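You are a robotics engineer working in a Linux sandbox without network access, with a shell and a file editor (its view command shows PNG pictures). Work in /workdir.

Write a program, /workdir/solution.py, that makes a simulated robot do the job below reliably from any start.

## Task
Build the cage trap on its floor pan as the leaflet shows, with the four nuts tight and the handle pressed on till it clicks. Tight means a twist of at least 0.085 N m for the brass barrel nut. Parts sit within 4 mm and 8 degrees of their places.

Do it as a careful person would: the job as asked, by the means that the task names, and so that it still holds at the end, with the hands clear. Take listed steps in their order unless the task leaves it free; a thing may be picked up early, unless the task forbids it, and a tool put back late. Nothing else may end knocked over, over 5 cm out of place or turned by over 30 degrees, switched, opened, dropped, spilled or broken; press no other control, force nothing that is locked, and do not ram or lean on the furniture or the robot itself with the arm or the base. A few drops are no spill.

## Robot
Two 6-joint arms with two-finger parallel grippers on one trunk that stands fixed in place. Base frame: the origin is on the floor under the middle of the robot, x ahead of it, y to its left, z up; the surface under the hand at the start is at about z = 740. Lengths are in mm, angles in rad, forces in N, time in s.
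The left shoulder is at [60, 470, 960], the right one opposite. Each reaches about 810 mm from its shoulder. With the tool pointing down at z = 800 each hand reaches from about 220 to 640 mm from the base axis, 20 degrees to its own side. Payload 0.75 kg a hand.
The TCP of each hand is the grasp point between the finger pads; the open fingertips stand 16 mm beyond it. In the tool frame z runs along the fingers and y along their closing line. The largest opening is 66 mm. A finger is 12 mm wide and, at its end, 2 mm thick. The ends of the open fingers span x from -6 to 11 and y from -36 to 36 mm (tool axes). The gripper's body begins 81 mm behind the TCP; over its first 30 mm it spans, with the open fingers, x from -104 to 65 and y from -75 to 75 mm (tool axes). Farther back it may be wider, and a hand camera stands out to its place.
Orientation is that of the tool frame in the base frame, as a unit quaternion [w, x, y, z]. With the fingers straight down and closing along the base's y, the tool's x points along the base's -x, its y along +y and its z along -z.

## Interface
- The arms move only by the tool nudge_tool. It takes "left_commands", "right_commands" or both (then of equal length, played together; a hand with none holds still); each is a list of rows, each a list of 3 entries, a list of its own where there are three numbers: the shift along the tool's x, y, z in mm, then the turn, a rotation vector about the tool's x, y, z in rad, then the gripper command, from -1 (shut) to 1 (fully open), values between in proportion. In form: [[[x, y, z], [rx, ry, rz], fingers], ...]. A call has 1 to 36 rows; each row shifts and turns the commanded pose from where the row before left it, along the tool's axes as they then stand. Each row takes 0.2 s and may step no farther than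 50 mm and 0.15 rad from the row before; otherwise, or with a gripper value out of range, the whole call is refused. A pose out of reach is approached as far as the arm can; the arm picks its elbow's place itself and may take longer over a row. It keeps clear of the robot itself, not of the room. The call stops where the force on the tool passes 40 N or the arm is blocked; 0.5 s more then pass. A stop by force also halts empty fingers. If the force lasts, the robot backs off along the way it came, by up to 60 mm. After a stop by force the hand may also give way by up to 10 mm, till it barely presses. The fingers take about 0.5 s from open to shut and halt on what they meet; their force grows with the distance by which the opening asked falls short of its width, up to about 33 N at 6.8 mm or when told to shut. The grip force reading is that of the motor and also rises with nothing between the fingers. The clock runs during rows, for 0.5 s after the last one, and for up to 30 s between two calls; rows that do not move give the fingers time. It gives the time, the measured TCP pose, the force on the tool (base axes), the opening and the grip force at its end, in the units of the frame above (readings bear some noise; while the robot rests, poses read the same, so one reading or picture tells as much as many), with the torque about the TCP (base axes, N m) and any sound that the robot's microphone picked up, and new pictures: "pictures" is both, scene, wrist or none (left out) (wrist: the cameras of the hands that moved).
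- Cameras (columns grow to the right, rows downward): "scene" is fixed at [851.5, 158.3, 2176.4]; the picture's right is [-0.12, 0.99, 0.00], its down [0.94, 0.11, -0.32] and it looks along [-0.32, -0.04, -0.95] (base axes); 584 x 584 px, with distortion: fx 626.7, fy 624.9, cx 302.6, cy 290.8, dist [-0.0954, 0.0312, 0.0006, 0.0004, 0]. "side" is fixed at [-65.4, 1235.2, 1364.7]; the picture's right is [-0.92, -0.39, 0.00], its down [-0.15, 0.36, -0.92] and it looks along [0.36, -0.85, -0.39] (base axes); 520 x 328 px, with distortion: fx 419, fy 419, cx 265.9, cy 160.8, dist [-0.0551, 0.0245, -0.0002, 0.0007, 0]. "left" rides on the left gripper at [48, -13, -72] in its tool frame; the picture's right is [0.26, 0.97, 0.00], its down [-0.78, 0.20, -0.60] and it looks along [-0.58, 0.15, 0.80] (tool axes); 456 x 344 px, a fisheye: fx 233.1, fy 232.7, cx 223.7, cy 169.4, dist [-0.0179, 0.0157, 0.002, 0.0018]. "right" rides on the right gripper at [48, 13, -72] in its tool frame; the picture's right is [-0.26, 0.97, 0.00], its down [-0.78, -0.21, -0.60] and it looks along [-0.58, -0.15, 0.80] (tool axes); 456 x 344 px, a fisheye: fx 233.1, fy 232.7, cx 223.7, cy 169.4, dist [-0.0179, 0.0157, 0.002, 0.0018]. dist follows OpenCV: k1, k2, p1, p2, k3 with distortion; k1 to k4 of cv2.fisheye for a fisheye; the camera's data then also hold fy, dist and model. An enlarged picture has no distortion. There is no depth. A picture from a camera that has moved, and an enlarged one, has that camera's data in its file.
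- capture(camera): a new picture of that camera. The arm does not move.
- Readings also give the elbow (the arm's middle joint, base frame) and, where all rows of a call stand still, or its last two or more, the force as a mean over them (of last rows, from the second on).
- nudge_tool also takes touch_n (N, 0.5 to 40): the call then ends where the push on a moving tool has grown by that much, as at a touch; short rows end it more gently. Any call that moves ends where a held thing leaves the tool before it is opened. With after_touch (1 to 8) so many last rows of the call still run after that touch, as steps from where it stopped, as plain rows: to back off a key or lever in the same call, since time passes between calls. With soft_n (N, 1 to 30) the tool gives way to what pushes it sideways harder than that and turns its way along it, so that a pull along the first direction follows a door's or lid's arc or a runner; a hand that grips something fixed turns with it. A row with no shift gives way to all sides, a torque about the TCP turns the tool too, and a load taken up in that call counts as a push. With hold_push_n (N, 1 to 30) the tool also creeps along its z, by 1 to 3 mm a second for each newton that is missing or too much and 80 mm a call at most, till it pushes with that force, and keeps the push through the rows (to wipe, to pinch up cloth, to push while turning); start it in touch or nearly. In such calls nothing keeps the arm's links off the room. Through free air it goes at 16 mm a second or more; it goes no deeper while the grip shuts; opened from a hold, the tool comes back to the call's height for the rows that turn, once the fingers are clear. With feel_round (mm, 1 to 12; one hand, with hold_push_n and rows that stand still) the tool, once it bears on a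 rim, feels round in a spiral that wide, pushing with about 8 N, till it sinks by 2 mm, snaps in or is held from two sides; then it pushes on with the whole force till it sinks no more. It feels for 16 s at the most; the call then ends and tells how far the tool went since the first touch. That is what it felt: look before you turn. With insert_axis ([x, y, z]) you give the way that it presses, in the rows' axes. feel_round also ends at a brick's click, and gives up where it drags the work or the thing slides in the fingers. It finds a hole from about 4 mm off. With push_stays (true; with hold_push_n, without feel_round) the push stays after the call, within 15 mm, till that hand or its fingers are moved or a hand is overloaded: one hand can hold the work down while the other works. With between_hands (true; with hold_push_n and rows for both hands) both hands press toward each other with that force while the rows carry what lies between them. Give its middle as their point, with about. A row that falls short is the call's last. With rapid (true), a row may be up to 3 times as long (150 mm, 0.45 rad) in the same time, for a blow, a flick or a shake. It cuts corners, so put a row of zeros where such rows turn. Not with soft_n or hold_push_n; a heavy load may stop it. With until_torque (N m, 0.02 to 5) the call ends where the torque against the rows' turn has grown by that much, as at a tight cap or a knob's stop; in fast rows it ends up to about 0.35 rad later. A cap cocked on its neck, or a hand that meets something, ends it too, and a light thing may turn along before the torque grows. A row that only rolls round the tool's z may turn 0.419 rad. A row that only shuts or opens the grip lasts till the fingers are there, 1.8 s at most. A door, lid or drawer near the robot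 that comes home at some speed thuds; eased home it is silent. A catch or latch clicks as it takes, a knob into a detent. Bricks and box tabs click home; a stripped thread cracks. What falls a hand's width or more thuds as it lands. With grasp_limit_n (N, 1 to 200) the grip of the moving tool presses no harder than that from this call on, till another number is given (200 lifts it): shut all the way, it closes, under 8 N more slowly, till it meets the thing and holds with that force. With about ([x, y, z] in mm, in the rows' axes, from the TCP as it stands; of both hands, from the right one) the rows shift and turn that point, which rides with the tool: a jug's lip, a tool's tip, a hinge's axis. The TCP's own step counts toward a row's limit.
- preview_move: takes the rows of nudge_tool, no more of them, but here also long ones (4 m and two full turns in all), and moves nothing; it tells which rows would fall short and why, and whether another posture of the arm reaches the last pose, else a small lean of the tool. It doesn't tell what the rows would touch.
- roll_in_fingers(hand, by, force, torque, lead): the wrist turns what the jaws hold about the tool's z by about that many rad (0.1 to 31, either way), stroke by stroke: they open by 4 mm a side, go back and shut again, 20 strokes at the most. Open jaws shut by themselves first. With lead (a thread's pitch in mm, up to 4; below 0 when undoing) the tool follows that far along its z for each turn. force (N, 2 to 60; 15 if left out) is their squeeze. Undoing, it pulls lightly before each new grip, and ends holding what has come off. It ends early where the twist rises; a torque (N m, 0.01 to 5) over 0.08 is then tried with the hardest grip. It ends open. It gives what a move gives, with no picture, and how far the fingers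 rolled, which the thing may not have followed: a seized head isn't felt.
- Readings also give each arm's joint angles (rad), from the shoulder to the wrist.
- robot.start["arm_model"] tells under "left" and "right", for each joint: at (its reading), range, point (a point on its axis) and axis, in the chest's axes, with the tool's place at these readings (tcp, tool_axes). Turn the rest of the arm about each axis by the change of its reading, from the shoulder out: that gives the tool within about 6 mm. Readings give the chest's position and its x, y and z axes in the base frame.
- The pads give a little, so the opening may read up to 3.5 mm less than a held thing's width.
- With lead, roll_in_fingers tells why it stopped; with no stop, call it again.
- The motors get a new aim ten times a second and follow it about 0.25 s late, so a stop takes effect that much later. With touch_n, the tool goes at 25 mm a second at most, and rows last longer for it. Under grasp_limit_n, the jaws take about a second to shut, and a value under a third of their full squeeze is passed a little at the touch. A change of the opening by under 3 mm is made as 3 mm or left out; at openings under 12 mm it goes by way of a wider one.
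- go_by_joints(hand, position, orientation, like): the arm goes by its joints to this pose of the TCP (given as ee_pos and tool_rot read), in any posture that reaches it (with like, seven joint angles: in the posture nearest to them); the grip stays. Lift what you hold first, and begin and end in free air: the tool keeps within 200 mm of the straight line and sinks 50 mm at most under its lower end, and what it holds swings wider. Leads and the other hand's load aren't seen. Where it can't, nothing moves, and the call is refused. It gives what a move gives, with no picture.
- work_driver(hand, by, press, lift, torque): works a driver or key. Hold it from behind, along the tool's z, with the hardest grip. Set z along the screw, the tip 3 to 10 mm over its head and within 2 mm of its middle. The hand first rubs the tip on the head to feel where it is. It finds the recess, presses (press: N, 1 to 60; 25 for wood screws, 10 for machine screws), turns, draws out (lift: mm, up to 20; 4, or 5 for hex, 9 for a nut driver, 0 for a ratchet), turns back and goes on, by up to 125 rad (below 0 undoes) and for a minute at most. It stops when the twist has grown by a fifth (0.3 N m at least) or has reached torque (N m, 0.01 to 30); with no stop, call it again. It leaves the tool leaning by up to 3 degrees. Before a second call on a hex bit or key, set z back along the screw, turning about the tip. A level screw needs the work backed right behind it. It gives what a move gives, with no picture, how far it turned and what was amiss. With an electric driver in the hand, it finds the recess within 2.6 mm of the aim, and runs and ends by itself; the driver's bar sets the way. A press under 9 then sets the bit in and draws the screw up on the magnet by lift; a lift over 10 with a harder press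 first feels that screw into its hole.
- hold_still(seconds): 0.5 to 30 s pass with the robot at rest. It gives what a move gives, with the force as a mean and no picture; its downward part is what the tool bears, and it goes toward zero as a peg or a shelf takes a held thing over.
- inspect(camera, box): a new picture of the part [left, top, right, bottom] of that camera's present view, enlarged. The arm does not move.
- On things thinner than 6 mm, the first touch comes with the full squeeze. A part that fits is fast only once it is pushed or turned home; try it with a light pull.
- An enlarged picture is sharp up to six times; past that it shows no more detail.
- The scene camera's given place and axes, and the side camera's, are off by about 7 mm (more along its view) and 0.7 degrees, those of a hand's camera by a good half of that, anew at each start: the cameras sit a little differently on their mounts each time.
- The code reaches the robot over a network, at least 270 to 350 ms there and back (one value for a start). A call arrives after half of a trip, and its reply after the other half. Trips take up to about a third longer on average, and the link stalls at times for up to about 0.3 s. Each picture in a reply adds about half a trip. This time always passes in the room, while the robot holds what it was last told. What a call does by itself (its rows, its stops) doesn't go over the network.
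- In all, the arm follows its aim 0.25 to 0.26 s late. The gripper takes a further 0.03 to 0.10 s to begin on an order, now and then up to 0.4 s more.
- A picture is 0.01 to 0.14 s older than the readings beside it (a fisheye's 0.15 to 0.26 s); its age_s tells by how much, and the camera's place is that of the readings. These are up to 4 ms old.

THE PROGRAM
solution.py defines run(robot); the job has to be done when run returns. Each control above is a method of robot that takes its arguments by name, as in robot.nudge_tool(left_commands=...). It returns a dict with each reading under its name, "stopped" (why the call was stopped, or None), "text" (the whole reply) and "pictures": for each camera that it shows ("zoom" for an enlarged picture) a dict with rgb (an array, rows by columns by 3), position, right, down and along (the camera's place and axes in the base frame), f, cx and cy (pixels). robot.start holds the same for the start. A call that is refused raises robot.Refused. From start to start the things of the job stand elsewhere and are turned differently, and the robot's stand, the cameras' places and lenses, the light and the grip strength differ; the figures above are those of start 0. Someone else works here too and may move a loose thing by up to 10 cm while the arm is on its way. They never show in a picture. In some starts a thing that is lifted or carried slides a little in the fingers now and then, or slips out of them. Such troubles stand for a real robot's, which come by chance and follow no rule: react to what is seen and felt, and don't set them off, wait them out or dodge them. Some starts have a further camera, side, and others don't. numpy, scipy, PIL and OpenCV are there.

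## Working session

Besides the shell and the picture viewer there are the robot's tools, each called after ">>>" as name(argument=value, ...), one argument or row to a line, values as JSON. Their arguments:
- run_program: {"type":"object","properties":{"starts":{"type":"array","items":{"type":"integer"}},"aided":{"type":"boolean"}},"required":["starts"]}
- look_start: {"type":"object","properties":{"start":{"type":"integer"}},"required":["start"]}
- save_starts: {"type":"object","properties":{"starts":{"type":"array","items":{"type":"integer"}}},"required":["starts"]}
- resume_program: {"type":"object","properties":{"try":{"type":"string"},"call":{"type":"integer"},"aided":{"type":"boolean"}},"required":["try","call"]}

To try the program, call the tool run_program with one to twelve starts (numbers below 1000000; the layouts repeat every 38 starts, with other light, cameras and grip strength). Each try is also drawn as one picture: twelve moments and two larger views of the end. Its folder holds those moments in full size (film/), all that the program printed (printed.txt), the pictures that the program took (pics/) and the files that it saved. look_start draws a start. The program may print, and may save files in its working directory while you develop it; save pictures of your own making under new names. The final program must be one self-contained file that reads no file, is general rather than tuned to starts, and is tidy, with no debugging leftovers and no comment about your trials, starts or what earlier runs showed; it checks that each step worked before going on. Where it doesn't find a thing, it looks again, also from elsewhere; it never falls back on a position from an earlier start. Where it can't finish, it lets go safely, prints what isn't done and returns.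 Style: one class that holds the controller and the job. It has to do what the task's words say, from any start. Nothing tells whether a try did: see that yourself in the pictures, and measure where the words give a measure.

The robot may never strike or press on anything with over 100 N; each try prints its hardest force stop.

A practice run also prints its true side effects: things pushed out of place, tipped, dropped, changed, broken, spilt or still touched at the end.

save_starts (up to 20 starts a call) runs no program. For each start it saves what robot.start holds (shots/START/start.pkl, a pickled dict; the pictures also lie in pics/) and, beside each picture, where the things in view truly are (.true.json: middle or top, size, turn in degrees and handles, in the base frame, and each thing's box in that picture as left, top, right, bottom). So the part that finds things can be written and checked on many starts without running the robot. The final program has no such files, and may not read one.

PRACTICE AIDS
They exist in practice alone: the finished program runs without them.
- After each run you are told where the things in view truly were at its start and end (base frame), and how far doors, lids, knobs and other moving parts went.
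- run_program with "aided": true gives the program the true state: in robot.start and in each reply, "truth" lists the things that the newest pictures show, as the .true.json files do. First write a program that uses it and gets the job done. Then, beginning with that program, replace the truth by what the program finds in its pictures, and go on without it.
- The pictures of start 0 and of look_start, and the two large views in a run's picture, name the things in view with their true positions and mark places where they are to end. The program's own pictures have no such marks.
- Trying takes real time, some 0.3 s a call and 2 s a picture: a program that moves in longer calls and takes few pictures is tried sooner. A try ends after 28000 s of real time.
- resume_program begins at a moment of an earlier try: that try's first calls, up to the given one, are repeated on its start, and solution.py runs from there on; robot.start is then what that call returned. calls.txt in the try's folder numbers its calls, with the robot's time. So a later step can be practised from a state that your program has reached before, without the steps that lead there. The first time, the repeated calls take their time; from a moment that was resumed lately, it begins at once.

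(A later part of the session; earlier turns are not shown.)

```bash
cd /workdir && cat src/h_job.py
```

```text
    # ------------------------------------------------------------ handling

    def make_way(self, arm, postures):
        """Parks the other arm if it is idle and near these postures."""
        other = self.other(arm)
        if not other.held and self.clearance(arm, postures, self.arm_solids(other), WIDE, 21, True).min() < 20:
            self.park(other)

    def take(self, arm, part, hold):
        """Looks at a part from close by, then shuts the fingers on it."""
        giver, solids, expected = self.holder(part), self.kit_solids(part) + self.scenery, part.pose @ approach(hold).pose
        play = next((play for play in PLAYS if self.fits(arm, part.shape, part, approach(hold), play, solids)), 12)
        postures = self.solve(arm, self.stations(expected, 0))
        self.make_way(arm, postures)
        self.travel(arm, postures[0], hold.width + play)
        if giver:
            self.gauge(giver)
        else:
            self.locate(part, [arm])
        goal = part.pose @ approach(hold).pose
        if not is_near(expected, goal, 10, 0.15):
            raise RuntimeError(f"the {part.shape.name} has shifted")
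        self.glide(arm, goal @ rise(-25))
        self.glide(arm, goal, 10)
        self.settle(arm, goal, 1.6)
        self.shut(arm, hold.width, part.shape.squeeze)
        # The pads centre and square the part; it keeps only its offset in their plane.
        offset = between(shift(PINCH), inv(self.tool(arm)) @ goal @ shift(PINCH)) * IN_PADS
        arm.held, arm.grip, arm.width = part, motion(offset, PINCH) @ inv(hold.pose), hold.width

    def locate(self, part, cameras):
        """Measures where a resting part is, and forgets its place if it is gone."""
        in_slot = spread([1, 2, 0.3], [0.05, 0.005, 0.015], part.pose)
        priors = (in_slot, in_slot) if part.shape.slotted and part.entry else (self.resting_prior(part.pose), SHOVE)
        if not self.observe(part, cameras, *priors):
            part.pose, part.entry = None, 0
            raise RuntimeError(f"the {part.shape.name} is not where it was")

    def gauge(self, arm):
        """Measures how the held part sits in the fingers, and tells whether it has stayed put there."""
        part, tool, before = arm.held, self.tool(arm), arm.grip
        if not self.observe(part, self.arms, spread([1.5, 0.5, 1.5], [0.008, 0.04, 0.012], tool),
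                            spread([7, 0, 7], [0, 0.2, 0], tool), apply(tool, PINCH)):
            raise RuntimeError(f"the {part.shape.name} is not to be seen in the {arm.name} hand")
        arm.grip = inv(self.tool(arm)) @ part.pose
        return is_near(inv(before), inv(arm.grip), 3.5, 0.08)

    def feel_round(self, arm, goal, radius):
        """Circles and twists the held part a little round a pose, so that it finds its way in."""
        time = np.linspace(0, 1, 14)[1:]
        angle = self.random.uniform(0, 2 * np.pi) + 13 * time
        twist = np.sin(0.6 * angle) / max(abs(arm.held.shape.corners[:, :2]).max(), 30)
        steps = radius * np.sqrt(abs(np.sin(np.pi * time)))[:, None] * np.c_[
            np.cos(angle), np.sin(angle), np.zeros((len(time), 3)), twist]
        self.follow(arm, self.solve(arm, motion(steps, goal[:3, 3]) @ goal @ inv(arm.grip)), touching=True)

    def offer(self, arm, place):
        """Brings the held part to its entry; a panel's corners go on into their grooves, one after the other."""
        form, entry = arm.held.shape, rise(place.entry) @ place.pose
        poses = [rise(3) @ entry]
        if form.slotted:
            across, first, second = np.transpose([(-2.5, 4, 14), (-2.5, -0.5, 9.5), (-2.5, -5, 5), (0, -5.5, 4.5),
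                                                  (2, -6, 4), (2, -6.5, 0), (2, -7, -3.5), (1, -8, -7), (0, -9, -9)])
            poses = (entry @ shift(np.c_[across, 0 * across, (first + second) / 2])
                     @ turn(Y, (second - first) / np.ptp(form.corners[:, X])))
        tools = poses @ inv(arm.grip)
        self.glide(arm, tools[0], 8)
        if place.entry:
            self.settle(arm, tools[0], np.array([1, 1, 2.5]) + 0.5 * form.slotted, apply(arm.grip, form.corners[::2]))
        if form.slotted:
            self.follow(arm, self.solve(arm, tools[1:]), touching=True)

    def lower(self, arm, place):
        """Lowers the held part into its place, feeling round where it sticks."""
        part, form, stalls, inside = arm.held, arm.held.shape, 0, place.entry < 13

        def heights():
            return (apply(part.pose, form.corners) - apply(place.pose, form.corners))[:, Z]

        def is_inside():
            self.gauge(arm)
            play = 3.5 if heights().mean() < place.entry - 6 else 11
            if np.ptp(heights()) > 8 + 100 * form.lean or not is_near(
                    rise(heights().mean()) @ place.pose, part.pose, play, 0.1 + form.lean):
                raise RuntimeError(f"the {form.name} has missed its way in")
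            return heights().max() < place.entry - 3

        while heights().mean() > 2.2:
            inside = inside or (heights().mean() < place.entry - 6 and is_inside())
            stride = 15 if inside and place.entry > 20 else 6
            aim = max(heights().mean() - stride, 0 if place.drop else -2.8)
            self.glide(arm, rise(aim) @ place.pose @ inv(arm.grip), 8, touching=True)
            if heights().mean() > max(aim + (5 if stride > 6 and aim > 0 else 2.8), 2.2):
                stalls += 1
                if stalls > 7:
                    raise RuntimeError(f"the {form.name} sticks {heights().mean():.0f} mm above its place")
                inside = is_inside() or inside
                self.feel_round(arm, rise(max(heights().mean() - 3, aim)) @ place.pose, 1.2 + 0.4 * stalls)

    def put(self, arm, place):
        """Puts the held part into a place, lets go and checks that it is there; one that has slid needs a new plan first."""
        part, entered = arm.held, self.is_entered(arm.held, place)
        postures = self.solve(arm, self.stations(place.pose @ inv(arm.grip), self.lift(place)))
        self.make_way(arm, postures)
        if not entered:
            self.travel(arm, postures[-1])
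        self.watch(self.other(arm), apply(part.pose, part.shape.paint), self.tool(arm)[:3, Y], keep_off=postures[:3:2])
        if not self.gauge(arm):
            return
        try:
            if entered:
                self.glide(arm, rise(part.pose[Z, 3] - place.pose[Z, 3]) @ place.pose @ inv(arm.grip), touching=True)
            else:
                self.offer(arm, place)
            self.clicked = False
            self.lower(arm, place)
            if place.seat and part.shape.name == "handle":
                self.press(arm, place)
                place.seat.part = part
        except RuntimeError:
            self.follow(arm, arm.joints[None], touching=True)
            self.glide(arm, rise(place.pose[Z, 3] + self.lift(place) - part.pose[Z, 3]) @ self.tool(arm), touching=True)
            raise
        self.loosen(arm, arm.width + 10)
        part.pose, part.entry = rise(-place.drop) @ place.pose, place.entry + place.drop
        self.back_off(arm)
        if not self.observe(part, self.arms, spread(1, 0.015), spread([4, 4, 4 + place.drop / 3], 0.1)):
            raise RuntimeError(f"the {part.shape.name} is not to be seen where it was put")
        if place.seat:
            if not is_near(rise(-place.drop) @ place.pose, part.pose, *SEATED):
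                raise RuntimeError(f"the {part.shape.name} does not sit as it should")
            place.seat.part = part

    @staticmethod
    def is_entered(part, place):
        """Whether a part is already on the rod or in the grooves that lead to a place."""
        offset = between(place.pose, part.pose)
        return (norm(offset[:2]) < 2.5 and offset[Z] < place.entry - 8
                and norm(part.pose[:3, Z] - place.pose[:3, Z]) < 0.04)

    def press(self, arm, place):
        """Pushes the held part straight down, harder and harder, till it clicks."""
        for force in (14, 28, 38, 46, 54):  # friction takes over a third of it
            if not self.clicked:
                posture = self.solve(arm, rise(arm.held.pose[Z, 3] - place.pose[Z, 3]) @ place.pose @ inv(arm.grip))
                torque = gravity_torque(posture, -force / 9.81)
                push = np.clip(5 * (torque - gravity_torque(posture, 0)), -1, 1)
                with contextlib.suppress(RuntimeError):  # a stop by force may come with the click
                    self.send(arm, np.linspace(arm.command, posture - SAG * torque - push * STICTION, 4)[1:])
        if not self.clicked:
            raise RuntimeError(f"the {arm.held.shape.name} has not clicked")

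    def carry(self, move):
        """Makes a planned move: takes the part up if need be, then puts it down or hands it over."""
        part, arm = move.part, move.arm
        if not arm.held:
            self.take(arm, part, move.hold)
            self.glide(arm, rise(5 if self.is_entered(part, move.place) else self.lift(part)) @ self.tool(arm), touching=True)
            part.entry = 0
        if move.place.aloft:
            posture = self.solve(arm, move.place.pose @ inv(arm.grip))
            self.make_way(arm, posture)
            self.travel(arm, posture)
            self.take(self.other(arm), part, move.next_hold)
            self.loosen(arm, arm.width + 14)
            self.back_off(arm)
        else:
            self.put(arm, move.place)

    # ------------------------------------------------------------ nuts

    def best_stroke(self, seat):
        """The arm, the grasp and the angles of the clockwise stroke round a nut that turns it fastest."""
        solids, strokes = self.kit_solids() + self.scenery, []
        for arm, hold in itertools.product(self.arms, grasps(14, [(0, 0, 10.5)], [0], 60, depth=1)):
            angles = -np.arange(0, 4 * np.pi, 0.4 / (1 + 2.5 * abs(hold.pose[X, Z])))
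            postures = self.solve(arm, seat @ turn(Z, angles) @ hold.pose, 0)
            free = (self.leeway(postures) > 0.08) & (abs(np.diff(postures, axis=0, prepend=9)).max(1) < 0.6)
            if free.any():
                free[free] = self.clearance(arm, postures[free], solids, 26, limit=1) > 0
            for is_free, run in itertools.groupby(range(len(free)), free.__getitem__):
                if is_free and (span := np.ptp(run := angles[list(run)])) > 0.8:
                    strokes.append((span / (len(run) + 9), arm, hold, run))
        if not strokes:
            raise RuntimeError("no hand can turn the nut")
        return max(strokes, key=lambda stroke: stroke[0])[1:]

    def wring(self, arm, tools):
        """Turns a nut through these tool poses with the hardest grip, and tells whether it has resisted.

        A tight nut shows in the twist about its axis, and in the jaws riding up and down on its knurls.
        """
        self.settle(arm, tools[0], 1.3)
        self.shut(arm, 14, 200)
        twists, openings = [], []
        for tool in tools[1:]:
            self.follow(arm, self.solve(arm, tool)[None], touching=True)
            force, torque = (self.reply[arm.name + key] for key in ("_ft_force", "_wrist_torque"))
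            twists.append((torque - np.cross(tool[:3, :3] @ PINCH, force) / 1000)[Z])
            openings.append(arm.opening)
        self.follow(arm, self.solve(arm, tools[-2::-1]), 26)
        return max(twists) > TIGHT and np.ptp(openings) > 0.15 and min(openings) > 11

    def spin(self, arm, tools, sink, height, way):
        """Screws a nut from a height down by a way (mm) with a light grip, in strokes that sink by so much each."""
        self.settle(arm, rise(max(height, 0)) @ tools[0], 2)
        heights = height - sink * (np.arange(np.ceil(way / sink))[:, None] + np.linspace(0, 1, len(tools)))
        strokes = self.solve(arm, rise(heights.clip(0) - 0.5) @ tools)
        self.follow(arm, np.concatenate([strokes[:, 1:], strokes[:, -2::-1]], 1).reshape(-1, 6),
                    np.tile(np.repeat([0, 26], len(tools) - 1), len(strokes)), grasp_limit_n=8)

    def tighten(self, part, rod):
        """Runs a nut down its rod, then turns it tight."""
        seat = shift([*rod, NUT_SEAT])
        arm, hold, angles = self.best_stroke(seat)
        postures = self.solve(arm, seat @ turn(Z, angles[::2]) @ hold.pose)

        def measure():
            self.observe(part, self.arms, spread([0.4, 0.4, 1.5], 0.01), spread([1, 1, 2], 0))
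            return apply(part.pose, part.shape.middle)[Z] - part.shape.middle[Z] - NUT_SEAT

        self.make_way(arm, postures)
        self.travel(arm, self.solve(arm, rise(30) @ self.tool(arm, postures[0])), 26)
        self.watch(self.other(arm), apply(rise(12) @ part.pose, part.shape.corners), np.zeros(3), elevations=(0.1, 0.45),
                   keep_off=postures)
        height = measure()
        seat[:2, 3] += np.clip(apply(part.pose, part.shape.middle)[:2] - rod, -1.5, 1.5)
        tools = seat @ turn(Z, angles) @ hold.pose
        self.glide(arm, rise(height) @ tools[0], 10)
        datum, way = max(height - THREAD, 0), 0
        for _ in range(9):
            if way < 1.9 and height < 1.6 and self.wring(arm, seat @ turn(Z, angles[0] - np.linspace(0, 0.8, 8)) @ hold.pose):
                self.glide(arm, rise(30) @ self.tool(arm))
                return
            way = np.clip(height - datum + 0.3, 0.4, 1.9)
            self.spin(arm, tools, np.ptp(angles) * PITCH / (2 * np.pi), height, way)
            height = measure()
        raise RuntimeError("the nut does not get tight")

    # ------------------------------------------------------------ the job

    def prepare(self):
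        self.find_jig()
        for arm in self.arms:
            self.calibrate(arm)
            self.park(arm)
        self.survey(self.fixed[:1] + self.arms)

    def is_cut_off(self, part):
        """Whether the trap, once built, would keep the hands from a loose part."""
        if part.home or distance([TRAP], part.pose[None, :3, 3], 150.0)[0] > 140:
            return False
        seat, scenery = next(seat for seat in self.seats[::-1] if seat.shape is part.shape), self.scenery
        self.scenery = scenery + [TRAP]
        move = self.plan(part, self.goals(seat), makeshifts=[])
        self.scenery = scenery
        return not move or move.cost > 5

    def next_move(self, seat):
        """The move that best brings on the filling of a seat, or clears the way for it."""
        spares = self.spares(seat.shape)
        in_the_way = [arm.held for arm in self.arms if arm.held and arm.held.shape is not seat.shape]
        if seat.shape.name == "corner post" and len(spares) == len(RODS) and seat.moves < 8:
            in_the_way += [part for part in self.spares() if not self.holder(part) and self.is_cut_off(part)]
        held = [part for part in spares if self.holder(part)]
        move = None if held else next(filter(None, map(self.plan_aside, in_the_way)), None)
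        if not move:
            detour = -10 if held and seat.failures % 4 == 3 and seat.just_failed else 3 + 2 * seat.moves
            moves = filter(None, (self.plan(part, self.goals(seat), detour) for part in held or spares))
            move = min(moves, key=lambda move: move.cost - 9 * self.is_entered(move.part, seat), default=None)
        move = move or next(filter(None, map(self.plan_aside, held or spares)), None)
        if not move:
            raise RuntimeError(f"there is no way to bring the {seat.shape.name} to its place")
        return move

    def advance(self, seat):
        """Takes the next step toward having a seat's part fast in it."""
        if not seat.part:
            if seat.just_failed and any(part.pose is None for part in self.parts):
                self.survey(self.fixed + self.arms)
            self.seek(seat.shape)
            self.carry(self.next_move(seat))
            return
        if seat.shape.name == "nut":
            self.tighten(seat.part, seat.pose[:2, 3])
        seat.done = True

    def recover(self):
        """Takes stock after a failed step: what has left a hand has to be sought anew, and empty hands draw back."""
        for arm in self.arms:
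            if arm.held and arm.opening < max(arm.width - 6, 0.9):
                lost, arm.held = arm.held, None
                lost.pose, lost.entry = lost.pose if self.holder(lost) else None, 0
            if not arm.held and not arm.jaws:
                self.loosen(arm, arm.opening + 10)
            if not arm.held and self.clearance(arm, arm.joints, self.obstacles(arm), arm.opening)[0] < 8:
                self.back_off(arm)

    def assemble(self):
        """Fills the seats in their order, trying again after whatever goes wrong."""
        while seat := next((seat for seat in self.seats if not seat.done), None):
            if seat.failures > 11 or seat.moves > 16:
                raise RuntimeError(f"the {seat.shape.name} does not get to its place")
            self.whim = 0.5 * seat.failures
            try:
                self.advance(seat)
                seat.moves, seat.just_failed = seat.moves + 1, False
            except RuntimeError as error:
                print(f"Trying again, since {error}.")
                seat.failures, seat.just_failed = seat.failures + 1, True
                with contextlib.suppress(RuntimeError):
                    self.recover()

    def withdraw(self):
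        """Sets aside whatever the hands still hold, and brings them clear of the work."""
        for arm in self.arms * 5:
            with contextlib.suppress(RuntimeError, self.robot.Refused):
                self.recover()
                if arm.held and (move := self.plan_aside(arm.held)):
                    self.carry(move)
                else:
                    self.park(arm)

    def build(self):
        try:
            self.prepare()
            self.assemble()
        except (RuntimeError, self.robot.Refused) as error:
            print(f"Stopped, since {error}. Not done: {', '.join(seat.shape.name for seat in self.seats if not seat.done)}.")
        if self.scenery:
            self.withdraw()


def run(robot):
    TrapBuilder(robot).build()
```

```bash
cd /workdir && cat dev/harness.py dev/job.py dev/click.py tools/lg.sh; ls dev tools; ls runs/019_start1 runs/019_start1/state
```

```text
import os, pickle, time, traceback, sys
np.set_printoptions(precision=2, suppress=True, linewidth=200)
START = int(os.getcwd().rsplit('start', 1)[1].split('_')[0]) if 'start' in os.getcwd() else -1


class Proxy:
    def __init__(self, robot):
        self._r = robot; self.start = robot.start; self.Refused = robot.Refused; self.n = 0; self.t = 0; self.truth = robot.start.get('truth')
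        self.f = open('replies.txt', 'w')

    def __getattr__(self, k):
        def call(**kw):
            r = getattr(self._r, k)(**kw); self.n += 1; self.t = r.get('t', self.t)
            if r.get('truth'): self.truth = r['truth']
            extra = [l for l in r['text'].split('\n') if l and not l.startswith(('left_', 'right_', 't:', 'chest', 'truth'))]
            self.f.write(f"{self.n} {k} t={self.t} {' | '.join(extra)[:600]}\n"); self.f.flush()
            if k != 'inspect' and (r['stopped'] or r.get('heard')): log('SOUND', r['stopped'], r.get('heard'))
            return r
        return call


OBS = open('obs.pkl', 'wb'); MOV = open('mov.pkl', 'wb'); LOG = open('log.txt', 'w'); T0 = time.time(); PX = None
def log(*a):
    print(f"[{PX.n if PX else 0} t{PX.t if PX else 0:.0f} w{time.time()-T0:.0f}]", *[round(float(x), 2) if isinstance(x, (float, np.floating)) else x for x in a], file=LOG, flush=True)


class Dev(TrapBuilder):
    shot = 0

    def __init__(self, robot):
        global PX
        PX = Proxy(robot)
        super().__init__(PX)

    def draw(self, views, form, pose, solids, tag, before=None):
        ims = []
        state = self.random.bit_generator.state
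        for v in views:
            im = np.ascontiguousarray(v.image[:, :, ::-1].astype(np.uint8))
            if form is not None:
                for p, col in ((before, (255, 255, 0)), (pose, (0, 0, 255))):
                    if p is not None:
                        for u, w in self.outline(v, form, p, solids).pixels: cv2.circle(im, (int(u * 16), int(w * 16)), 10, col, -1, cv2.LINE_AA, 4)
            cv2.putText(im, f'{PX.n} {tag} {v.camera.name}', (3, 12), 0, .45, (0, 255, 255), 1)
            ims.append(cv2.resize(im, (456 * im.shape[1] // im.shape[0], 456), interpolation=cv2.INTER_AREA))
        self.random.bit_generator.state = state
        os.makedirs('dbg', exist_ok=True); Dev.shot += 1
        if ims: cv2.imwrite(f'dbg/{PX.n:04d}_{Dev.shot:03d}_{tag.split()[0]}.jpg', np.hstack(ims), [1, 88])

    def register(self, views):
        p0 = views[0].pose; ok = super().register(views); f = self.lastfit
        log('register', views[0].camera.name, ok, 'match', f.match, f.count, 'step', f.step * [1, 1, 1, 1e3, 1e3, 1e3], 'moved', between(p0, views[0].pose) * [1, 1, 1, 1e3, 1e3, 1e3])
        self.draw(views, self.jig.shape, np.eye(4), self.kit_solids(self.jig), 'reg %.2f' % f.match)
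        return ok

    def save(self, tag):
        d = {k: v for k, v in vars(self).items() if k not in ('robot', 'lastfit', 'fitlog', 'lastviews')}
        d['reply'] = {k: v for k, v in self.reply.items() if k != 'pictures'}
        os.makedirs('state', exist_ok=True); pickle.dump(d, open(f'state/{PX.n:04d}_{tag}.pkl', 'wb')); log('saved', tag)

    def load(self, path):
        vars(self).update(pickle.load(open(path, 'rb')))
        forms = {f.name: f for f, _, _ in leaflet()}
        for p in self.parts + self.seats: p.shape = forms[p.shape.name]
        for s, new in zip(self.seats, [s for _, _, seats in leaflet() for s in seats]): vars(s).update(vars(new))
        self.jig.shape = jig(); self.note(self.robot.start)

    def true(self, part):
        """True centre (kit frame) of the nearest like thing."""
        if not PX.truth: return None
        if not hasattr(self, 'origin'):
            o = shift([60, 470, 960])[:3, 3] - self.arms[0].base[:3, 3]
            self.origin = np.r_[np.round((o[:2] - [470, 60]) / 50) * 50 + [470, 60], 758]
        c = [np.array(t.get('centre', t.get('top'))) - self.origin for t in PX.truth if part.shape.name.split()[-1] in t['name']]
        m = apply(part.pose, part.shape.middle)
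        return min(c, key=lambda v: norm(v - m)) if c else None

    def force(self, arm):
        return np.array(self.reply[arm.name + '_ft_force']), np.array(self.reply[arm.name + '_wrist_torque'])

    def pictures(self, *a, **k):
        self.lastviews = super().pictures(*a, **k); return self.lastviews

    fitlog = []

    def align(self, *a, **k):
        self.lastfit = super().align(*a, **k); self.fitlog = self.fitlog[-3:] + [self.lastfit]; return self.lastfit

    def observe(self, part, cameras, *a):
        p0 = part.pose; ok = super().observe(part, cameras, *a); who = sys._getframe(1).f_code.co_name; ms = ' '.join('%.2f' % f.match for f in self.fitlog)
        log('observe', who, part.shape.name, ok, 'match', ms, self.lastfit.count, 'step', (between(p0 @ shift(part.shape.middle), part.pose @ shift(part.shape.middle)) * MM).round(1),
            'at', apply(part.pose, part.shape.middle).round(1), 'true', self.true(part))
        self.draw(self.lastviews, part.shape, part.pose, self.kit_solids(part), f'{who} {part.shape.name} {ms}')
        views = [varied(v, image=cv2.imencode('.jpg', v.image.astype(np.uint8), [1, 96])[1], maps={}, camera=v.camera.name) for v in self.lastviews]
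        pickle.dump(dict(n=PX.n, who=who, name=part.shape.name, before=p0, after=part.pose, ok=ok, args=a, views=views, solids=self.kit_solids(part), true=self.true(part)), OBS); OBS.flush()
        return ok

    def survey(self, cameras):
        super().survey(cameras)
        for p in self.parts:
            if not p.home: log('  part', p.shape.name, None if p.pose is None else (p.pose[:3, 3], p.pose[:3, 2]))

    def next_move(self, seat):
        t = time.process_time(); m = super().next_move(seat)
        log('PLAN', m.part.shape.name, m.arm.name, 'pinch', apply(m.hold.pose, PINCH), 'z', (m.part.pose @ m.hold.pose)[:3, 2], '->', 'air' if m.place.aloft else '', m.place.pose[:3, 3],
            (m.place.pose @ m.hold.pose)[:3, 2], 'q', self.solve(m.arm, m.place.pose @ m.hold.pose), 'drop', m.place.drop, 'cost', m.cost, 'room', m.hold.room, 'cpu', time.process_time() - t)
        return m

    def follow(self, arm, postures, *a, **k):
        q0, c0 = arm.joints, arm.command; super().follow(arm, postures, *a, **k)
        pickle.dump(dict(n=PX.n, arm=arm.name, q0=q0, c0=c0, postures=postures, q=arm.joints, c=arm.command, k=k, mass=arm.held.shape.mass if arm.held else 0, x=arm.miss.copy(), who=sys._getframe(1).f_code.co_name), MOV); MOV.flush()
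        who = '<'.join(f.name for f in traceback.extract_stack()[-2:-6:-1] if f.name not in ('advance', 'assemble', 'carry', 'run', 'build'))
        P = shift(PINCH); miss = between(self.tool(arm, postures[-1]) @ P, self.tool(arm) @ P) * MM
        log('   ', arm.name[0], who, len(postures), 'at', apply(self.tool(arm), PINCH).round(1), 'miss', miss.round(1), 'F', *self.force(arm), 'o', arm.opening,
            *(('part', arm.held.pose[:3, 3].round(1)) if arm.held else ()))

    def shut(self, arm, *a, **k):
        try: super().shut(arm, *a, **k)
        finally: log('shut', arm.name, a, arm.opening, self.reply[arm.name + '_finger_force'], 'F', *self.force(arm))

    def recover(self, *a):
        log('RECOVER', traceback.format_exc().split('\n')[-2]); super().recover(*a)

    def advance(self, seat):
        if not seat.moves and not seat.failures: log('=====', seat.shape.name, seat.pose[:3, 3])
        super().advance(seat)
        if seat.done: self.save(seat.shape.name.split()[-1])


MM = np.array([1, 1, 1, 1e3, 1e3, 1e3])
def run(robot):
    b = Dev(robot)
    try:
        b.build()
    except Exception:
        log(traceback.format_exc()); print(traceback.format_exc()[-300:])
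    log('END')
class Exp(Dev):
    def say(self, tag, arm):
        r = self.reply
        log(tag, 'z', self.H.pose[:3, 3] - self.S.pose[:3, 3], 'tip', apply(self.tool(arm), PINCH), 'F', *self.force(arm), 'o', arm.opening, r['stopped'],
            [k for k in r if not k.startswith(('left_', 'right_', 'chest'))], [l[:300] for l in r['text'].split('\n') if not l.startswith(('left', 'right', 't:', 'chest', 'truth'))])

    def peek(self, arm):
        p0 = self.H.pose
        self.observe(self.H, [self.other(arm)], spread(1, 0.02)); log('   seen', self.H.pose[:3, 3] - self.S.pose[:3, 3], self.H.pose[:3, 2]); self.H.pose = p0

    def own(self, arm, place, tool0):
        for force in (8, 14, 20, 26, 32, 40):
            posture = self.solve(arm, rise(apply(self.tool(arm), PINCH)[Z] - apply(tool0, PINCH)[Z]) @ tool0)
            torque = gravity_torque(posture, -force / 9.81)
            push = np.clip(5 * (torque - gravity_torque(posture, 0)), -1, 1)
            with contextlib.suppress(RuntimeError):
                self.send(arm, np.linspace(arm.command, posture - SAG * torque - push * STICTION, 4)[1:])
            self.say(f'own {force}', arm)
            if force in (14, 32): self.peek(arm)
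            if self.clicked: return
        self.follow(arm, arm.joints[None], touching=True); self.say('relaxed', arm)

    def push(self, arm, place, tool0):
        axis = (self.shoulder(arm) @ chain(arm.command)[-1])[:3, :3].T @ [0, 0, -1]
        for force in (15, 30):
            self.note(self.robot.nudge_tool(**{arm.name + '_commands': [[[0, 0, 0], [0, 0, 0], -1]] * 12}, hold_push_n=force, insert_axis=axis.tolist()))
            self.say(f'push {force}', arm)
            self.peek(arm)
            if self.clicked: break
        self.synchronise(arm, arm.joints - SAG * self.burden(arm, arm.joints))

    def press(self, arm, place):
        self.H, self.S = arm.held, place.seat
        tool0 = place.pose @ inv(arm.grip)
        self.say('before', arm); self.peek(arm)
        for m in ([self.own, self.push] if START in (0, 6) else [self.push, self.own]):
            if not self.clicked: m(arm, place, tool0)
        if not self.clicked:
            self.loosen(arm, 30); self.back_off(arm); self.peek(arm)
            tool0 = self.S.pose @ rise(35) @ turn(Y, np.pi) @ shift(-PINCH)
            self.travel(arm, self.solve(arm, rise(25) @ tool0)); self.send(arm, arm.command[None], 0)
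            self.glide(arm, rise(5) @ tool0); self.settle(arm, rise(5) @ tool0, 1.5)
            self.glide(arm, rise(-2) @ tool0, touching=True)
            self.own(arm, place, tool0)
            self.back_off(arm); self.peek(arm)
            raise SystemExit


def run(robot):
    b = Exp(robot)
    try:
        b.prepare()
        roof = next(p for p in b.parts if p.shape.name == 'roof')
        b.observe(roof, b.fixed + b.arms, b.resting_prior(roof.pose))
        b.seats = [s for s in b.seats if s.shape.name in ('handle', 'lever')]
        for s in b.seats: s.pose = roof.pose @ rise(-108) @ s.pose
        b.assemble()
    except BaseException:
        log(traceback.format_exc()); print(traceback.format_exc()[-200:])
    log('END')
#!/bin/bash
# lg.sh RUN FROM TO [m]  : log lines between calls; m = with motion lines
awk -v a=$2 -v b=$3 '{n=substr($1,2)+0} n>=a&&n<=b' /workdir/runs/$1/log.txt | { [ -z "$4" ] && grep -v "]     " || cat; } | sed 's/  */ /g; s/\[ /[/g; s/ \]/]/g; s/ w[0-9]*\]/]/; s/\. / /g; s/\.\]/]/g' | cut -c1-${W:-210}
dev:
click.py
e1.py
e2.py
e3.py
e4.py
e5.py
harness.py
job.py

tools:
__pycache__
build.py
calan.py
calan2.py
calfit.py
ed.py
geo.py
kin.py
lg.sh
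meas.py
mk_gauge.py
mock.py
mont.py
nuts.py
off.py
ortho.py
rect.py
t_find.py
t_gauge.py
t_plan.py
t_reach.py
t_reg.py
runs/019_start1:
calls.txt
dbg
film
film.png
log.txt
mov.pkl
obs.pkl
pics
printed.txt
replies.txt
solution.py
state

runs/019_start1/state:
0100_treadle.pkl
0116_cup.pkl
0134_guard.pkl
0201_post.pkl
0245_post.pkl
0275_post.pkl
0304_post.pkl
0329_panel.pkl
0354_panel.pkl
0380_panel.pkl
0412_roof.pkl
0464_nut.pkl
0555_nut.pkl
0679_nut.pkl
0773_nut.pkl
0808_handle.pkl
1045_lever.pkl
1126_shutter.pkl
```

```bash
cd /workdir && grep -n "lever" runs/019_start1/printed.txt | cut -c1-220 | head -70
```

```text
2:Trying again, since the lever has missed its way in.
3:Trying again, since the lever does not sit as it should.
4:Trying again, since the lever has missed its way in.
5:Trying again, since the lever is not to be seen in the left hand.
6:Trying again, since the lever has missed its way in.
7:Trying again, since the lever has missed its way in.
8:Trying again, since the lever has missed its way in.
9:Trying again, since the lever is not to be seen in the left hand.
10:Trying again, since the lever has missed its way in.
```

```bash
cd /workdir && W=200 tools/lg.sh 019_start1 808 870 m
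```

```text
[808 t1682] observe put handle True match 0.71 0.69 0.70 0.76 366 step [1 -0.5 0.5 3.3 -34.3 -3.7] at [1 19.5 143.5] true None
[808 t1682] saved handle
[808 t1682] ===== lever [0 -52 111]
[808 t1682] PLAN lever left pinch [-0.96 0 13.31] z [0.4 0.04 -0.92] -> [0 -52 111] [0.38 -0 -0.92] q [-0.83 0.85 0.85 0.32 1.22 2.22] drop 0 cost 1.93 room 0 cpu 0.05
[809 t1689] r traverse<travel<park<make_way 17 at [-163.3 -532.5 249.2] miss [-3.1 0.5 0.2 -3.6 -2.7 -6.4] F [3.1 0.8 -0.7] [-0.04 -0.08 -0.01] o 66.0
[810 t1695] l traverse<travel<take 23 at [-153.4 -83.2 60] miss [3.3 3.9 1.3 -1.8 5.3 4.4] F [-0.1 -1.2 1.3] [0.07 0.06 0.06] o 33.7
[811 t1695] observe locate lever True match 0.52 0.55 0.56 0.54 190 step [0.2 0.6 -0 -0.3 0.7 9.1] at [-135.3 -107.2 6.5] true [-136 -108 8]
[812 t1697] l glide<take 3 at [-145.5 -82.2 36.5] miss [1.2 3.3 0.7 -1 -1 2.5] F [-2.4 3.3 1.5] [0.05 0.04 0.06] o 33.7
[813 t1699] l glide<take 4 at [-134.2 -83.1 13.5] miss [2.5 1.2 0.5 -2.8 -0.9 -0.9] F [-2.5 2.7 1.2] [0.04 0.03 0.06] o 33.7
[814 t1700] l settle<take 1 at [-135.3 -83.8 12.6] miss [1.4 0.6 -0.4 3.3 2.4 -1.3] F [-2.6 4.4 1.3] [-0.08 -0.03 -0.03] o 33.7
[815 t1701] shut left (14, 200) 12.9 32.9 F [-0.1 0.5 2.1] [-0.02 0.01 0.03]
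[816 t1703] l glide 3 at [-133.1 -85.7 31.3] miss [1.7 -1.6 3.6 -13.5 -2.6 0.5] F [1.5 -3.7 -2.7] [-0.1 -0.01 -0.05] o 12.9 part [-133.8 -85.3 18.2]
[817 t1706] l traverse<travel<put 12 at [4.3 -49.3 164.7] miss [3.4 2.7 7.1 -11.8 -4.5 -0.1] F [5.9 -6 -0.1] [0.05 0.06 0.01] o 12.9 part [3.4 -49.4 151.6]
[818 t1710] r traverse<watch<put 11 at [-165.8 -271.1 220.4] miss [-3.2 -0.6 -0.4 -0.5 0.6 -1.3] F [0 0.3 0.5] [0.1 -0.03 0.02] o 66.0
[820 t1710] observe gauge lever True match 0.62 0.61 0.58 0.58 211 step [-0.3 -0 -0.2 -14.5 24.2 -14.2] at [2.9 -72.5 159.9] true [3 -73 162]
[821 t1713] l glide<offer<put 4 at [2.8 -49.6 146.5] miss [2 2.7 0.1 -4.6 -0.5 0.5] F [0.9 -1.4 1.4] [0.06 0.1 0.02] o 12.9 part [2 -49.4 132.6]
[822 t1714] l settle<offer<put 1 at [2.7 -50.4 144.9] miss [1.9 1.9 -1.6 1.2 2.7 2.1] F [-3.9 4.3 -0.7] [-0.08 -0.01 0] o 12.9 part [1.9 -50.1 130.9]
[823 t1716] l settle<offer<put 1 at [1.8 -51.3 145] miss [1 1 -1.5 2.5 0.8 2] F [3.5 -3.7 -0.7] [-0.08 -0.06 -0.03] o 12.9 part [1 -50.9 131]
[824 t1717] l settle<offer<put 1 at [1 -51.6 144.5] miss [0.2 0.7 -1.9 1.3 3.2 -0.4] F [6.2 -5.9 -0.7] [0.07 0.04 0.02] o 12.9 part [0.2 -51.3 130.6]
[825 t1718] l settle<offer<put 1 at [1.3 -52.1 147.7] miss [0.5 0.2 1.2 1.5 0.2 1.4] F [1.2 -1.4 -1.2] [0 0.06 0] o 12.9 part [0.5 -51.8 133.7]
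[826 t1719] l glide<lower<put 2 at [1.9 -53.4 145.4] miss [1.2 -1.1 3.7 -6.2 -5.1 0.2] F [2.9 -3.7 0.6] [0.06 0.07 0.01] o 12.9 part [1.2 -53.2 131.4]
[828 t1719] observe gauge lever True match 0.63 0.63 0.64 0.63 213 step [0.1 -0.4 -0.1 -6.1 -5 -6.6] at [1.3 -76.7 139.3] true [1 -77 141]
[829 t1724] l feel_round<lower<put 13 at [4.7 -48.8 143.4] miss [4 3.5 0.5 -1.9 4.1 -0.3] F [-4.9 5.1 -1.1] [-0.06 -0.07 -0.03] o 12.9 part [3.9 -48.6 129]
[830 t1726] l glide<lower<put 3 at [5.9 -49.9 142.4] miss [5.2 2.4 5 -6.3 -6 0.2] F [-1.2 0.4 6.1] [0.03 0.05 0] o 12.9 part [5.3 -49.7 128]
[832 t1726] observe gauge lever True match 0.64 0.64 0.62 0.63 210 step [0 -0.3 0.3 -0.7 4.9 -0.9] at [5.3 -73.1 136.3] true [5 -73 138]
[833 t1730] l feel_round<lower<put 13 at [6.3 -48.7 142.2] miss [5.5 3.6 2.4 -2.8 0.7 6.9] F [5.1 -5.8 1.1] [0.01 0.04 0.01] o 12.9 part [5.5 -48.5 127.9]
[834 t1732] l glide<lower<put 3 at [6.3 -49.5 142.4] miss [5.6 2.8 6.1 -9 -4.3 -0.4] F [6.5 -4.6 2.4] [0.08 0.06 0.06] o 12.9 part [5.7 -49.3 128.1]
[836 t1732] observe gauge lever True match 0.64 0.63 0.65 0.60 217 step [0.5 -0.2 0.4 -1.6 -3.3 -0.7] at [6.1 -72.6 136.6] true [6 -73 138]
[837 t1737] l feel_round<lower<put 13 at [5.8 -49.3 142.3] miss [5.2 2.9 2.4 -5.5 -2 2.1] F [-3.3 3 4.7] [0.01 0.04 0.04] o 12.9 part [5.2 -49.2 128.1]
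[838 t1739] l glide<lower<put 3 at [6.5 -49.7 142.4] miss [5.8 2.5 6 -6.6 -7.9 1.2] F [2.2 -2.2 7.1] [0.03 0.11 0.03] o 12.9 part [5.9 -49.6 128.2]
[840 t1739] observe gauge lever True match 0.64 0.64 0.62 0.63 203 step [0.5 -0.3 0.2 -2.8 -7.4 1.8] at [6.4 -73 136.4] true [6 -73 138]
[841 t1744] l feel_round<lower<put 13 at [7.5 -47.4 140.1] miss [6.8 4.8 0.1 -0.5 -2.9 5.8] F [4.9 -5 0.4] [0.04 0.04 0.06] o 12.9 part [6.9 -47.2 125.6]
[842 t1745] l glide<lower<put 3 at [6.9 -46.7 137.3] miss [6.2 5.5 3.2 -3.2 -1.1 4.8] F [7.1 -6 0.7] [0.06 0.02 0.05] o 12.9 part [6.2 -46.5 122.8]
[844 t1745] observe gauge lever True match 0.61 0.62 0.58 0.60 206 step [0.1 -0.3 0.4 0.2 -23.4 -3.2] at [6.4 -70 131.1] true [7 -70 133]
[845 t1748] l put 1 at [11.1 -42.5 136.7] miss [3.9 3.9 -0.8 -3.6 6.3 1.8] F [1.7 -3.1 -0.3] [0.06 0.03 -0.01] o 12.9 part [10.4 -43 122.3]
[846 t1749] l glide<put 3 at [14.6 -38.4 157.9] miss [3.6 4.2 -1 1.3 0.2 -2.1] F [0.3 -0.8 -1.9] [-0.03 -0.09 -0.04] o 12.9 part [13.9 -38.8 143.5]
[846 t1749] RECOVER RuntimeError: the lever has missed its way in
[846 t1749] PLAN lever left pinch [0.95 0.4 14.37] z [0.4 0.01 -0.92] -> [0 -52 111] [0.38 0.02 -0.92] q [-0.83 0.87 0.8 0.33 1.25 2.21] drop 0 cost 1.16 room -1 cpu 0.01
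[847 t1751] l traverse<travel<put 2 at [3.2 -49.4 158.8] miss [2.3 2.2 -0.1 -1.3 3 -0.5] F [-2.4 3.5 -0.1] [0.06 0 0.02] o 12.9 part [2.2 -49.8 144.5]
[849 t1751] observe gauge lever True match 0.62 0.63 0.62 0.61 217 step [-0.1 0.1 0.1 -7.2 -16.6 3.8] at [2.2 -72.9 152.4] true [2 -73 154]
[850 t1754] l glide<offer<put 3 at [3.4 -51.5 149.7] miss [2.3 0.4 2.7 -4.1 -7.1 -1.7] F [-1.3 0.8 0.5] [0.08 0.06 0.04] o 12.9 part [2.4 -51.7 135.2]
[851 t1755] l settle<offer<put 1 at [1 -50.6 144.6] miss [-0.2 1.2 -2.4 -0.9 6.4 -1.1] F [1.6 -2.2 1.2] [0.05 0.02 0.02] o 12.9 part [-0.3 -50.8 130.1]
[852 t1756] l settle<offer<put 1 at [1.8 -50.7 146] miss [0.6 1.1 -1 -0.6 3.1 -0.8] F [-4.8 5.5 -1.1] [-0.08 0 -0.01] o 12.9 part [0.5 -50.9 131.5]
[853 t1757] l settle<offer<put 1 at [1.9 -51.1 147.2] miss [0.7 0.7 0.2 -1.5 2.4 0.4] F [-4.8 5.5 -0.7] [-0.05 -0.03 0] o 12.9 part [0.6 -51.3 132.7]
[854 t1759] l glide<lower<put 2 at [3.1 -51.2 142.5] miss [1.9 0.7 1.2 2.8 -1.9 1.4] F [-0.1 -0.2 2.1] [0.05 0.1 0.01] o 12.9 part [2 -51.3 128]
[855 t1760] l glide<lower<put 2 at [3.7 -52.3 142.3] miss [2.5 -0.5 5.9 -6.2 -7.5 -1.9] F [5.9 -7.6 2.6] [0.08 0.03 0.01] o 12.9 part [2.6 -52.6 127.7]
[857 t1760] observe gauge lever True match 0.61 0.60 0.61 0.61 208 step [0.4 0.1 0.5 3.3 35.3 -3.7] at [2.9 -75.5 136.3] true [3 -76 138]
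[858 t1765] l feel_round<lower<put 13 at [5.6 -48.7 142.3] miss [4.9 3.4 2.7 -7.3 -3.5 0.6] F [-3.1 4 1.4] [-0.06 -0.06 -0.02] o 12.9 part [5 -48.7 128.1]
[859 t1767] l glide<lower<put 3 at [5.8 -49.1 142.3] miss [5.1 3.1 5.8 -5.9 -7.4 2.3] F [-1 1.1 5.2] [0.04 0.05 0.01] o 12.9 part [5.2 -49 128.1]
[861 t1767] observe gauge lever True match 0.61 0.62 0.62 0.64 196 step [0.3 -0.8 -2.3 -1 -15.5 -2.1] at [5.5 -72.9 133.8] true [5 -73 138]
[862 t1772] l feel_round<lower<put 13 at [4.9 -50.1 142.3] miss [4.1 1.5 2.3 -7 -5.1 -6] F [-2.7 3.9 1.2] [-0.08 0 -0.01] o 12.9 part [4.2 -50.6 125.3]
[863 t1773] l glide<lower<put 3 at [5.5 -50.6 142.2] miss [4.6 1 5.8 -5.8 -11.8 -6.1] F [0 -1.3 7.1] [0.02 0.11 0.01] o 12.9 part [4.8 -51.1 125.2]
[865 t1773] observe gauge lever True match 0.64 0.62 0.63 0.61 209 step [0.2 -0.4 0.7 -4.3 7.4 -1.9] at [4.8 -74.6 133.9] true [5 -74 138]
[866 t1778] l feel_round<lower<put 13 at [5.5 -49.3 142.2] miss [4.7 2.3 2.5 -5.2 -1.1 -1.4] F [-3.2 1.8 -0.3] [-0.04 0.05 -0.05] o 12.9 part [4.7 -49.7 125.5]
[867 t1780] l glide<lower<put 3 at [5.9 -49.6 142.1] miss [5 2 5.8 -6.1 -11.2 -2] F [0.6 -0.7 4.6] [0.05 0.03 0.02] o 12.9 part [5.2 -50.1 125.3]
[869 t1780] observe gauge lever True match 0.65 0.65 0.63 0.65 209 step [0.1 -0.4 0.5 -1.9 -15.8 -2.3] at [5.2 -73.6 133.8] true [5 -73 138]
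[870 t1785] l feel_round<lower<put 13 at [7.1 -47.8 142.2] miss [6.2 3.7 2.2 -6.5 -6.6 3.6] F [-0.3 -1 0.5] [0.07 0.05 0.07] o 12.9 part [6.3 -48.4 125.2]
```

```bash
cd /workdir && cat tools/mont.py; ls runs/019_start1/dbg | awk -F_ '$1>=808 && $1<=1045' | tr '\n' ' '
```

```text
import sys,cv2,numpy as np
def mont(files,out,cols=3,size=None,labels=True):
    ims=[cv2.imread(f) if isinstance(f,str) else f for f in files]
    if size: ims=[cv2.resize(i,(size,int(size*i.shape[0]/i.shape[1])),interpolation=cv2.INTER_CUBIC) for i in ims]
    h=max(i.shape[0] for i in ims); w=max(i.shape[1] for i in ims)
    rows=(len(ims)+cols-1)//cols
    M=np.zeros((rows*h,cols*w,3),np.uint8)
    for k,i in enumerate(ims):
        M[k//cols*h:k//cols*h+i.shape[0],k%cols*w:k%cols*w+i.shape[1]]=i
        if labels and isinstance(files[k],str): cv2.putText(M,files[k].split('/')[-1][:-4],(k%cols*w+4,k//cols*h+14),0,0.45,(0,255,255),1)
    cv2.imwrite(out,M)
if __name__=='__main__':
    mont(sys.argv[4:],sys.argv[1],int(sys.argv[2]),int(sys.argv[3]) or None)
0808_125_put.jpg 0811_126_locate.jpg 0820_127_gauge.jpg 0828_128_gauge.jpg 0832_129_gauge.jpg 0836_130_gauge.jpg 0840_131_gauge.jpg 0844_132_gauge.jpg 0849_133_gauge.jpg 0857_134_gauge.jpg 0861_135_gauge.jpg 0865_136_gauge.jpg 0869_137_gauge.jpg 0877_138_put.jpg 0879_139_locate.jpg 0888_140_gauge.jpg 0893_141_gauge.jpg 0903_142_observe.jpg 0903_143_gauge.jpg 0907_144_gauge.jpg 0916_145_gauge.jpg 0920_146_gauge.jpg 0924_147_gauge.jpg 0928_148_gauge.jpg 0932_149_gauge.jpg 0936_150_gauge.jpg 0941_151_gauge.jpg 0947_152_gauge.jpg 0951_153_gauge.jpg 0956_154_gauge.jpg 0960_155_gauge.jpg 0965_156_gauge.jpg 0975_157_gauge.jpg 0979_158_gauge.jpg 0983_159_gauge.jpg 0993_160_observe.jpg 0993_161_gauge.jpg 0997_162_gauge.jpg 1004_163_gauge.jpg 1009_164_gauge.jpg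 1015_165_gauge.jpg 1019_166_gauge.jpg 1023_167_gauge.jpg 1027_168_gauge.jpg 1031_169_gauge.jpg 1035_170_gauge.jpg 1039_171_gauge.jpg 1045_172_put.jpg 
```

```bash
cd /workdir && d=runs/019_start1/dbg; python3 tools/mont.py /tmp/m.png 2 0 $d/0820_127* $d/0828_128* $d/0836_130* $d/0861_135*
```

```text
(no output)
```

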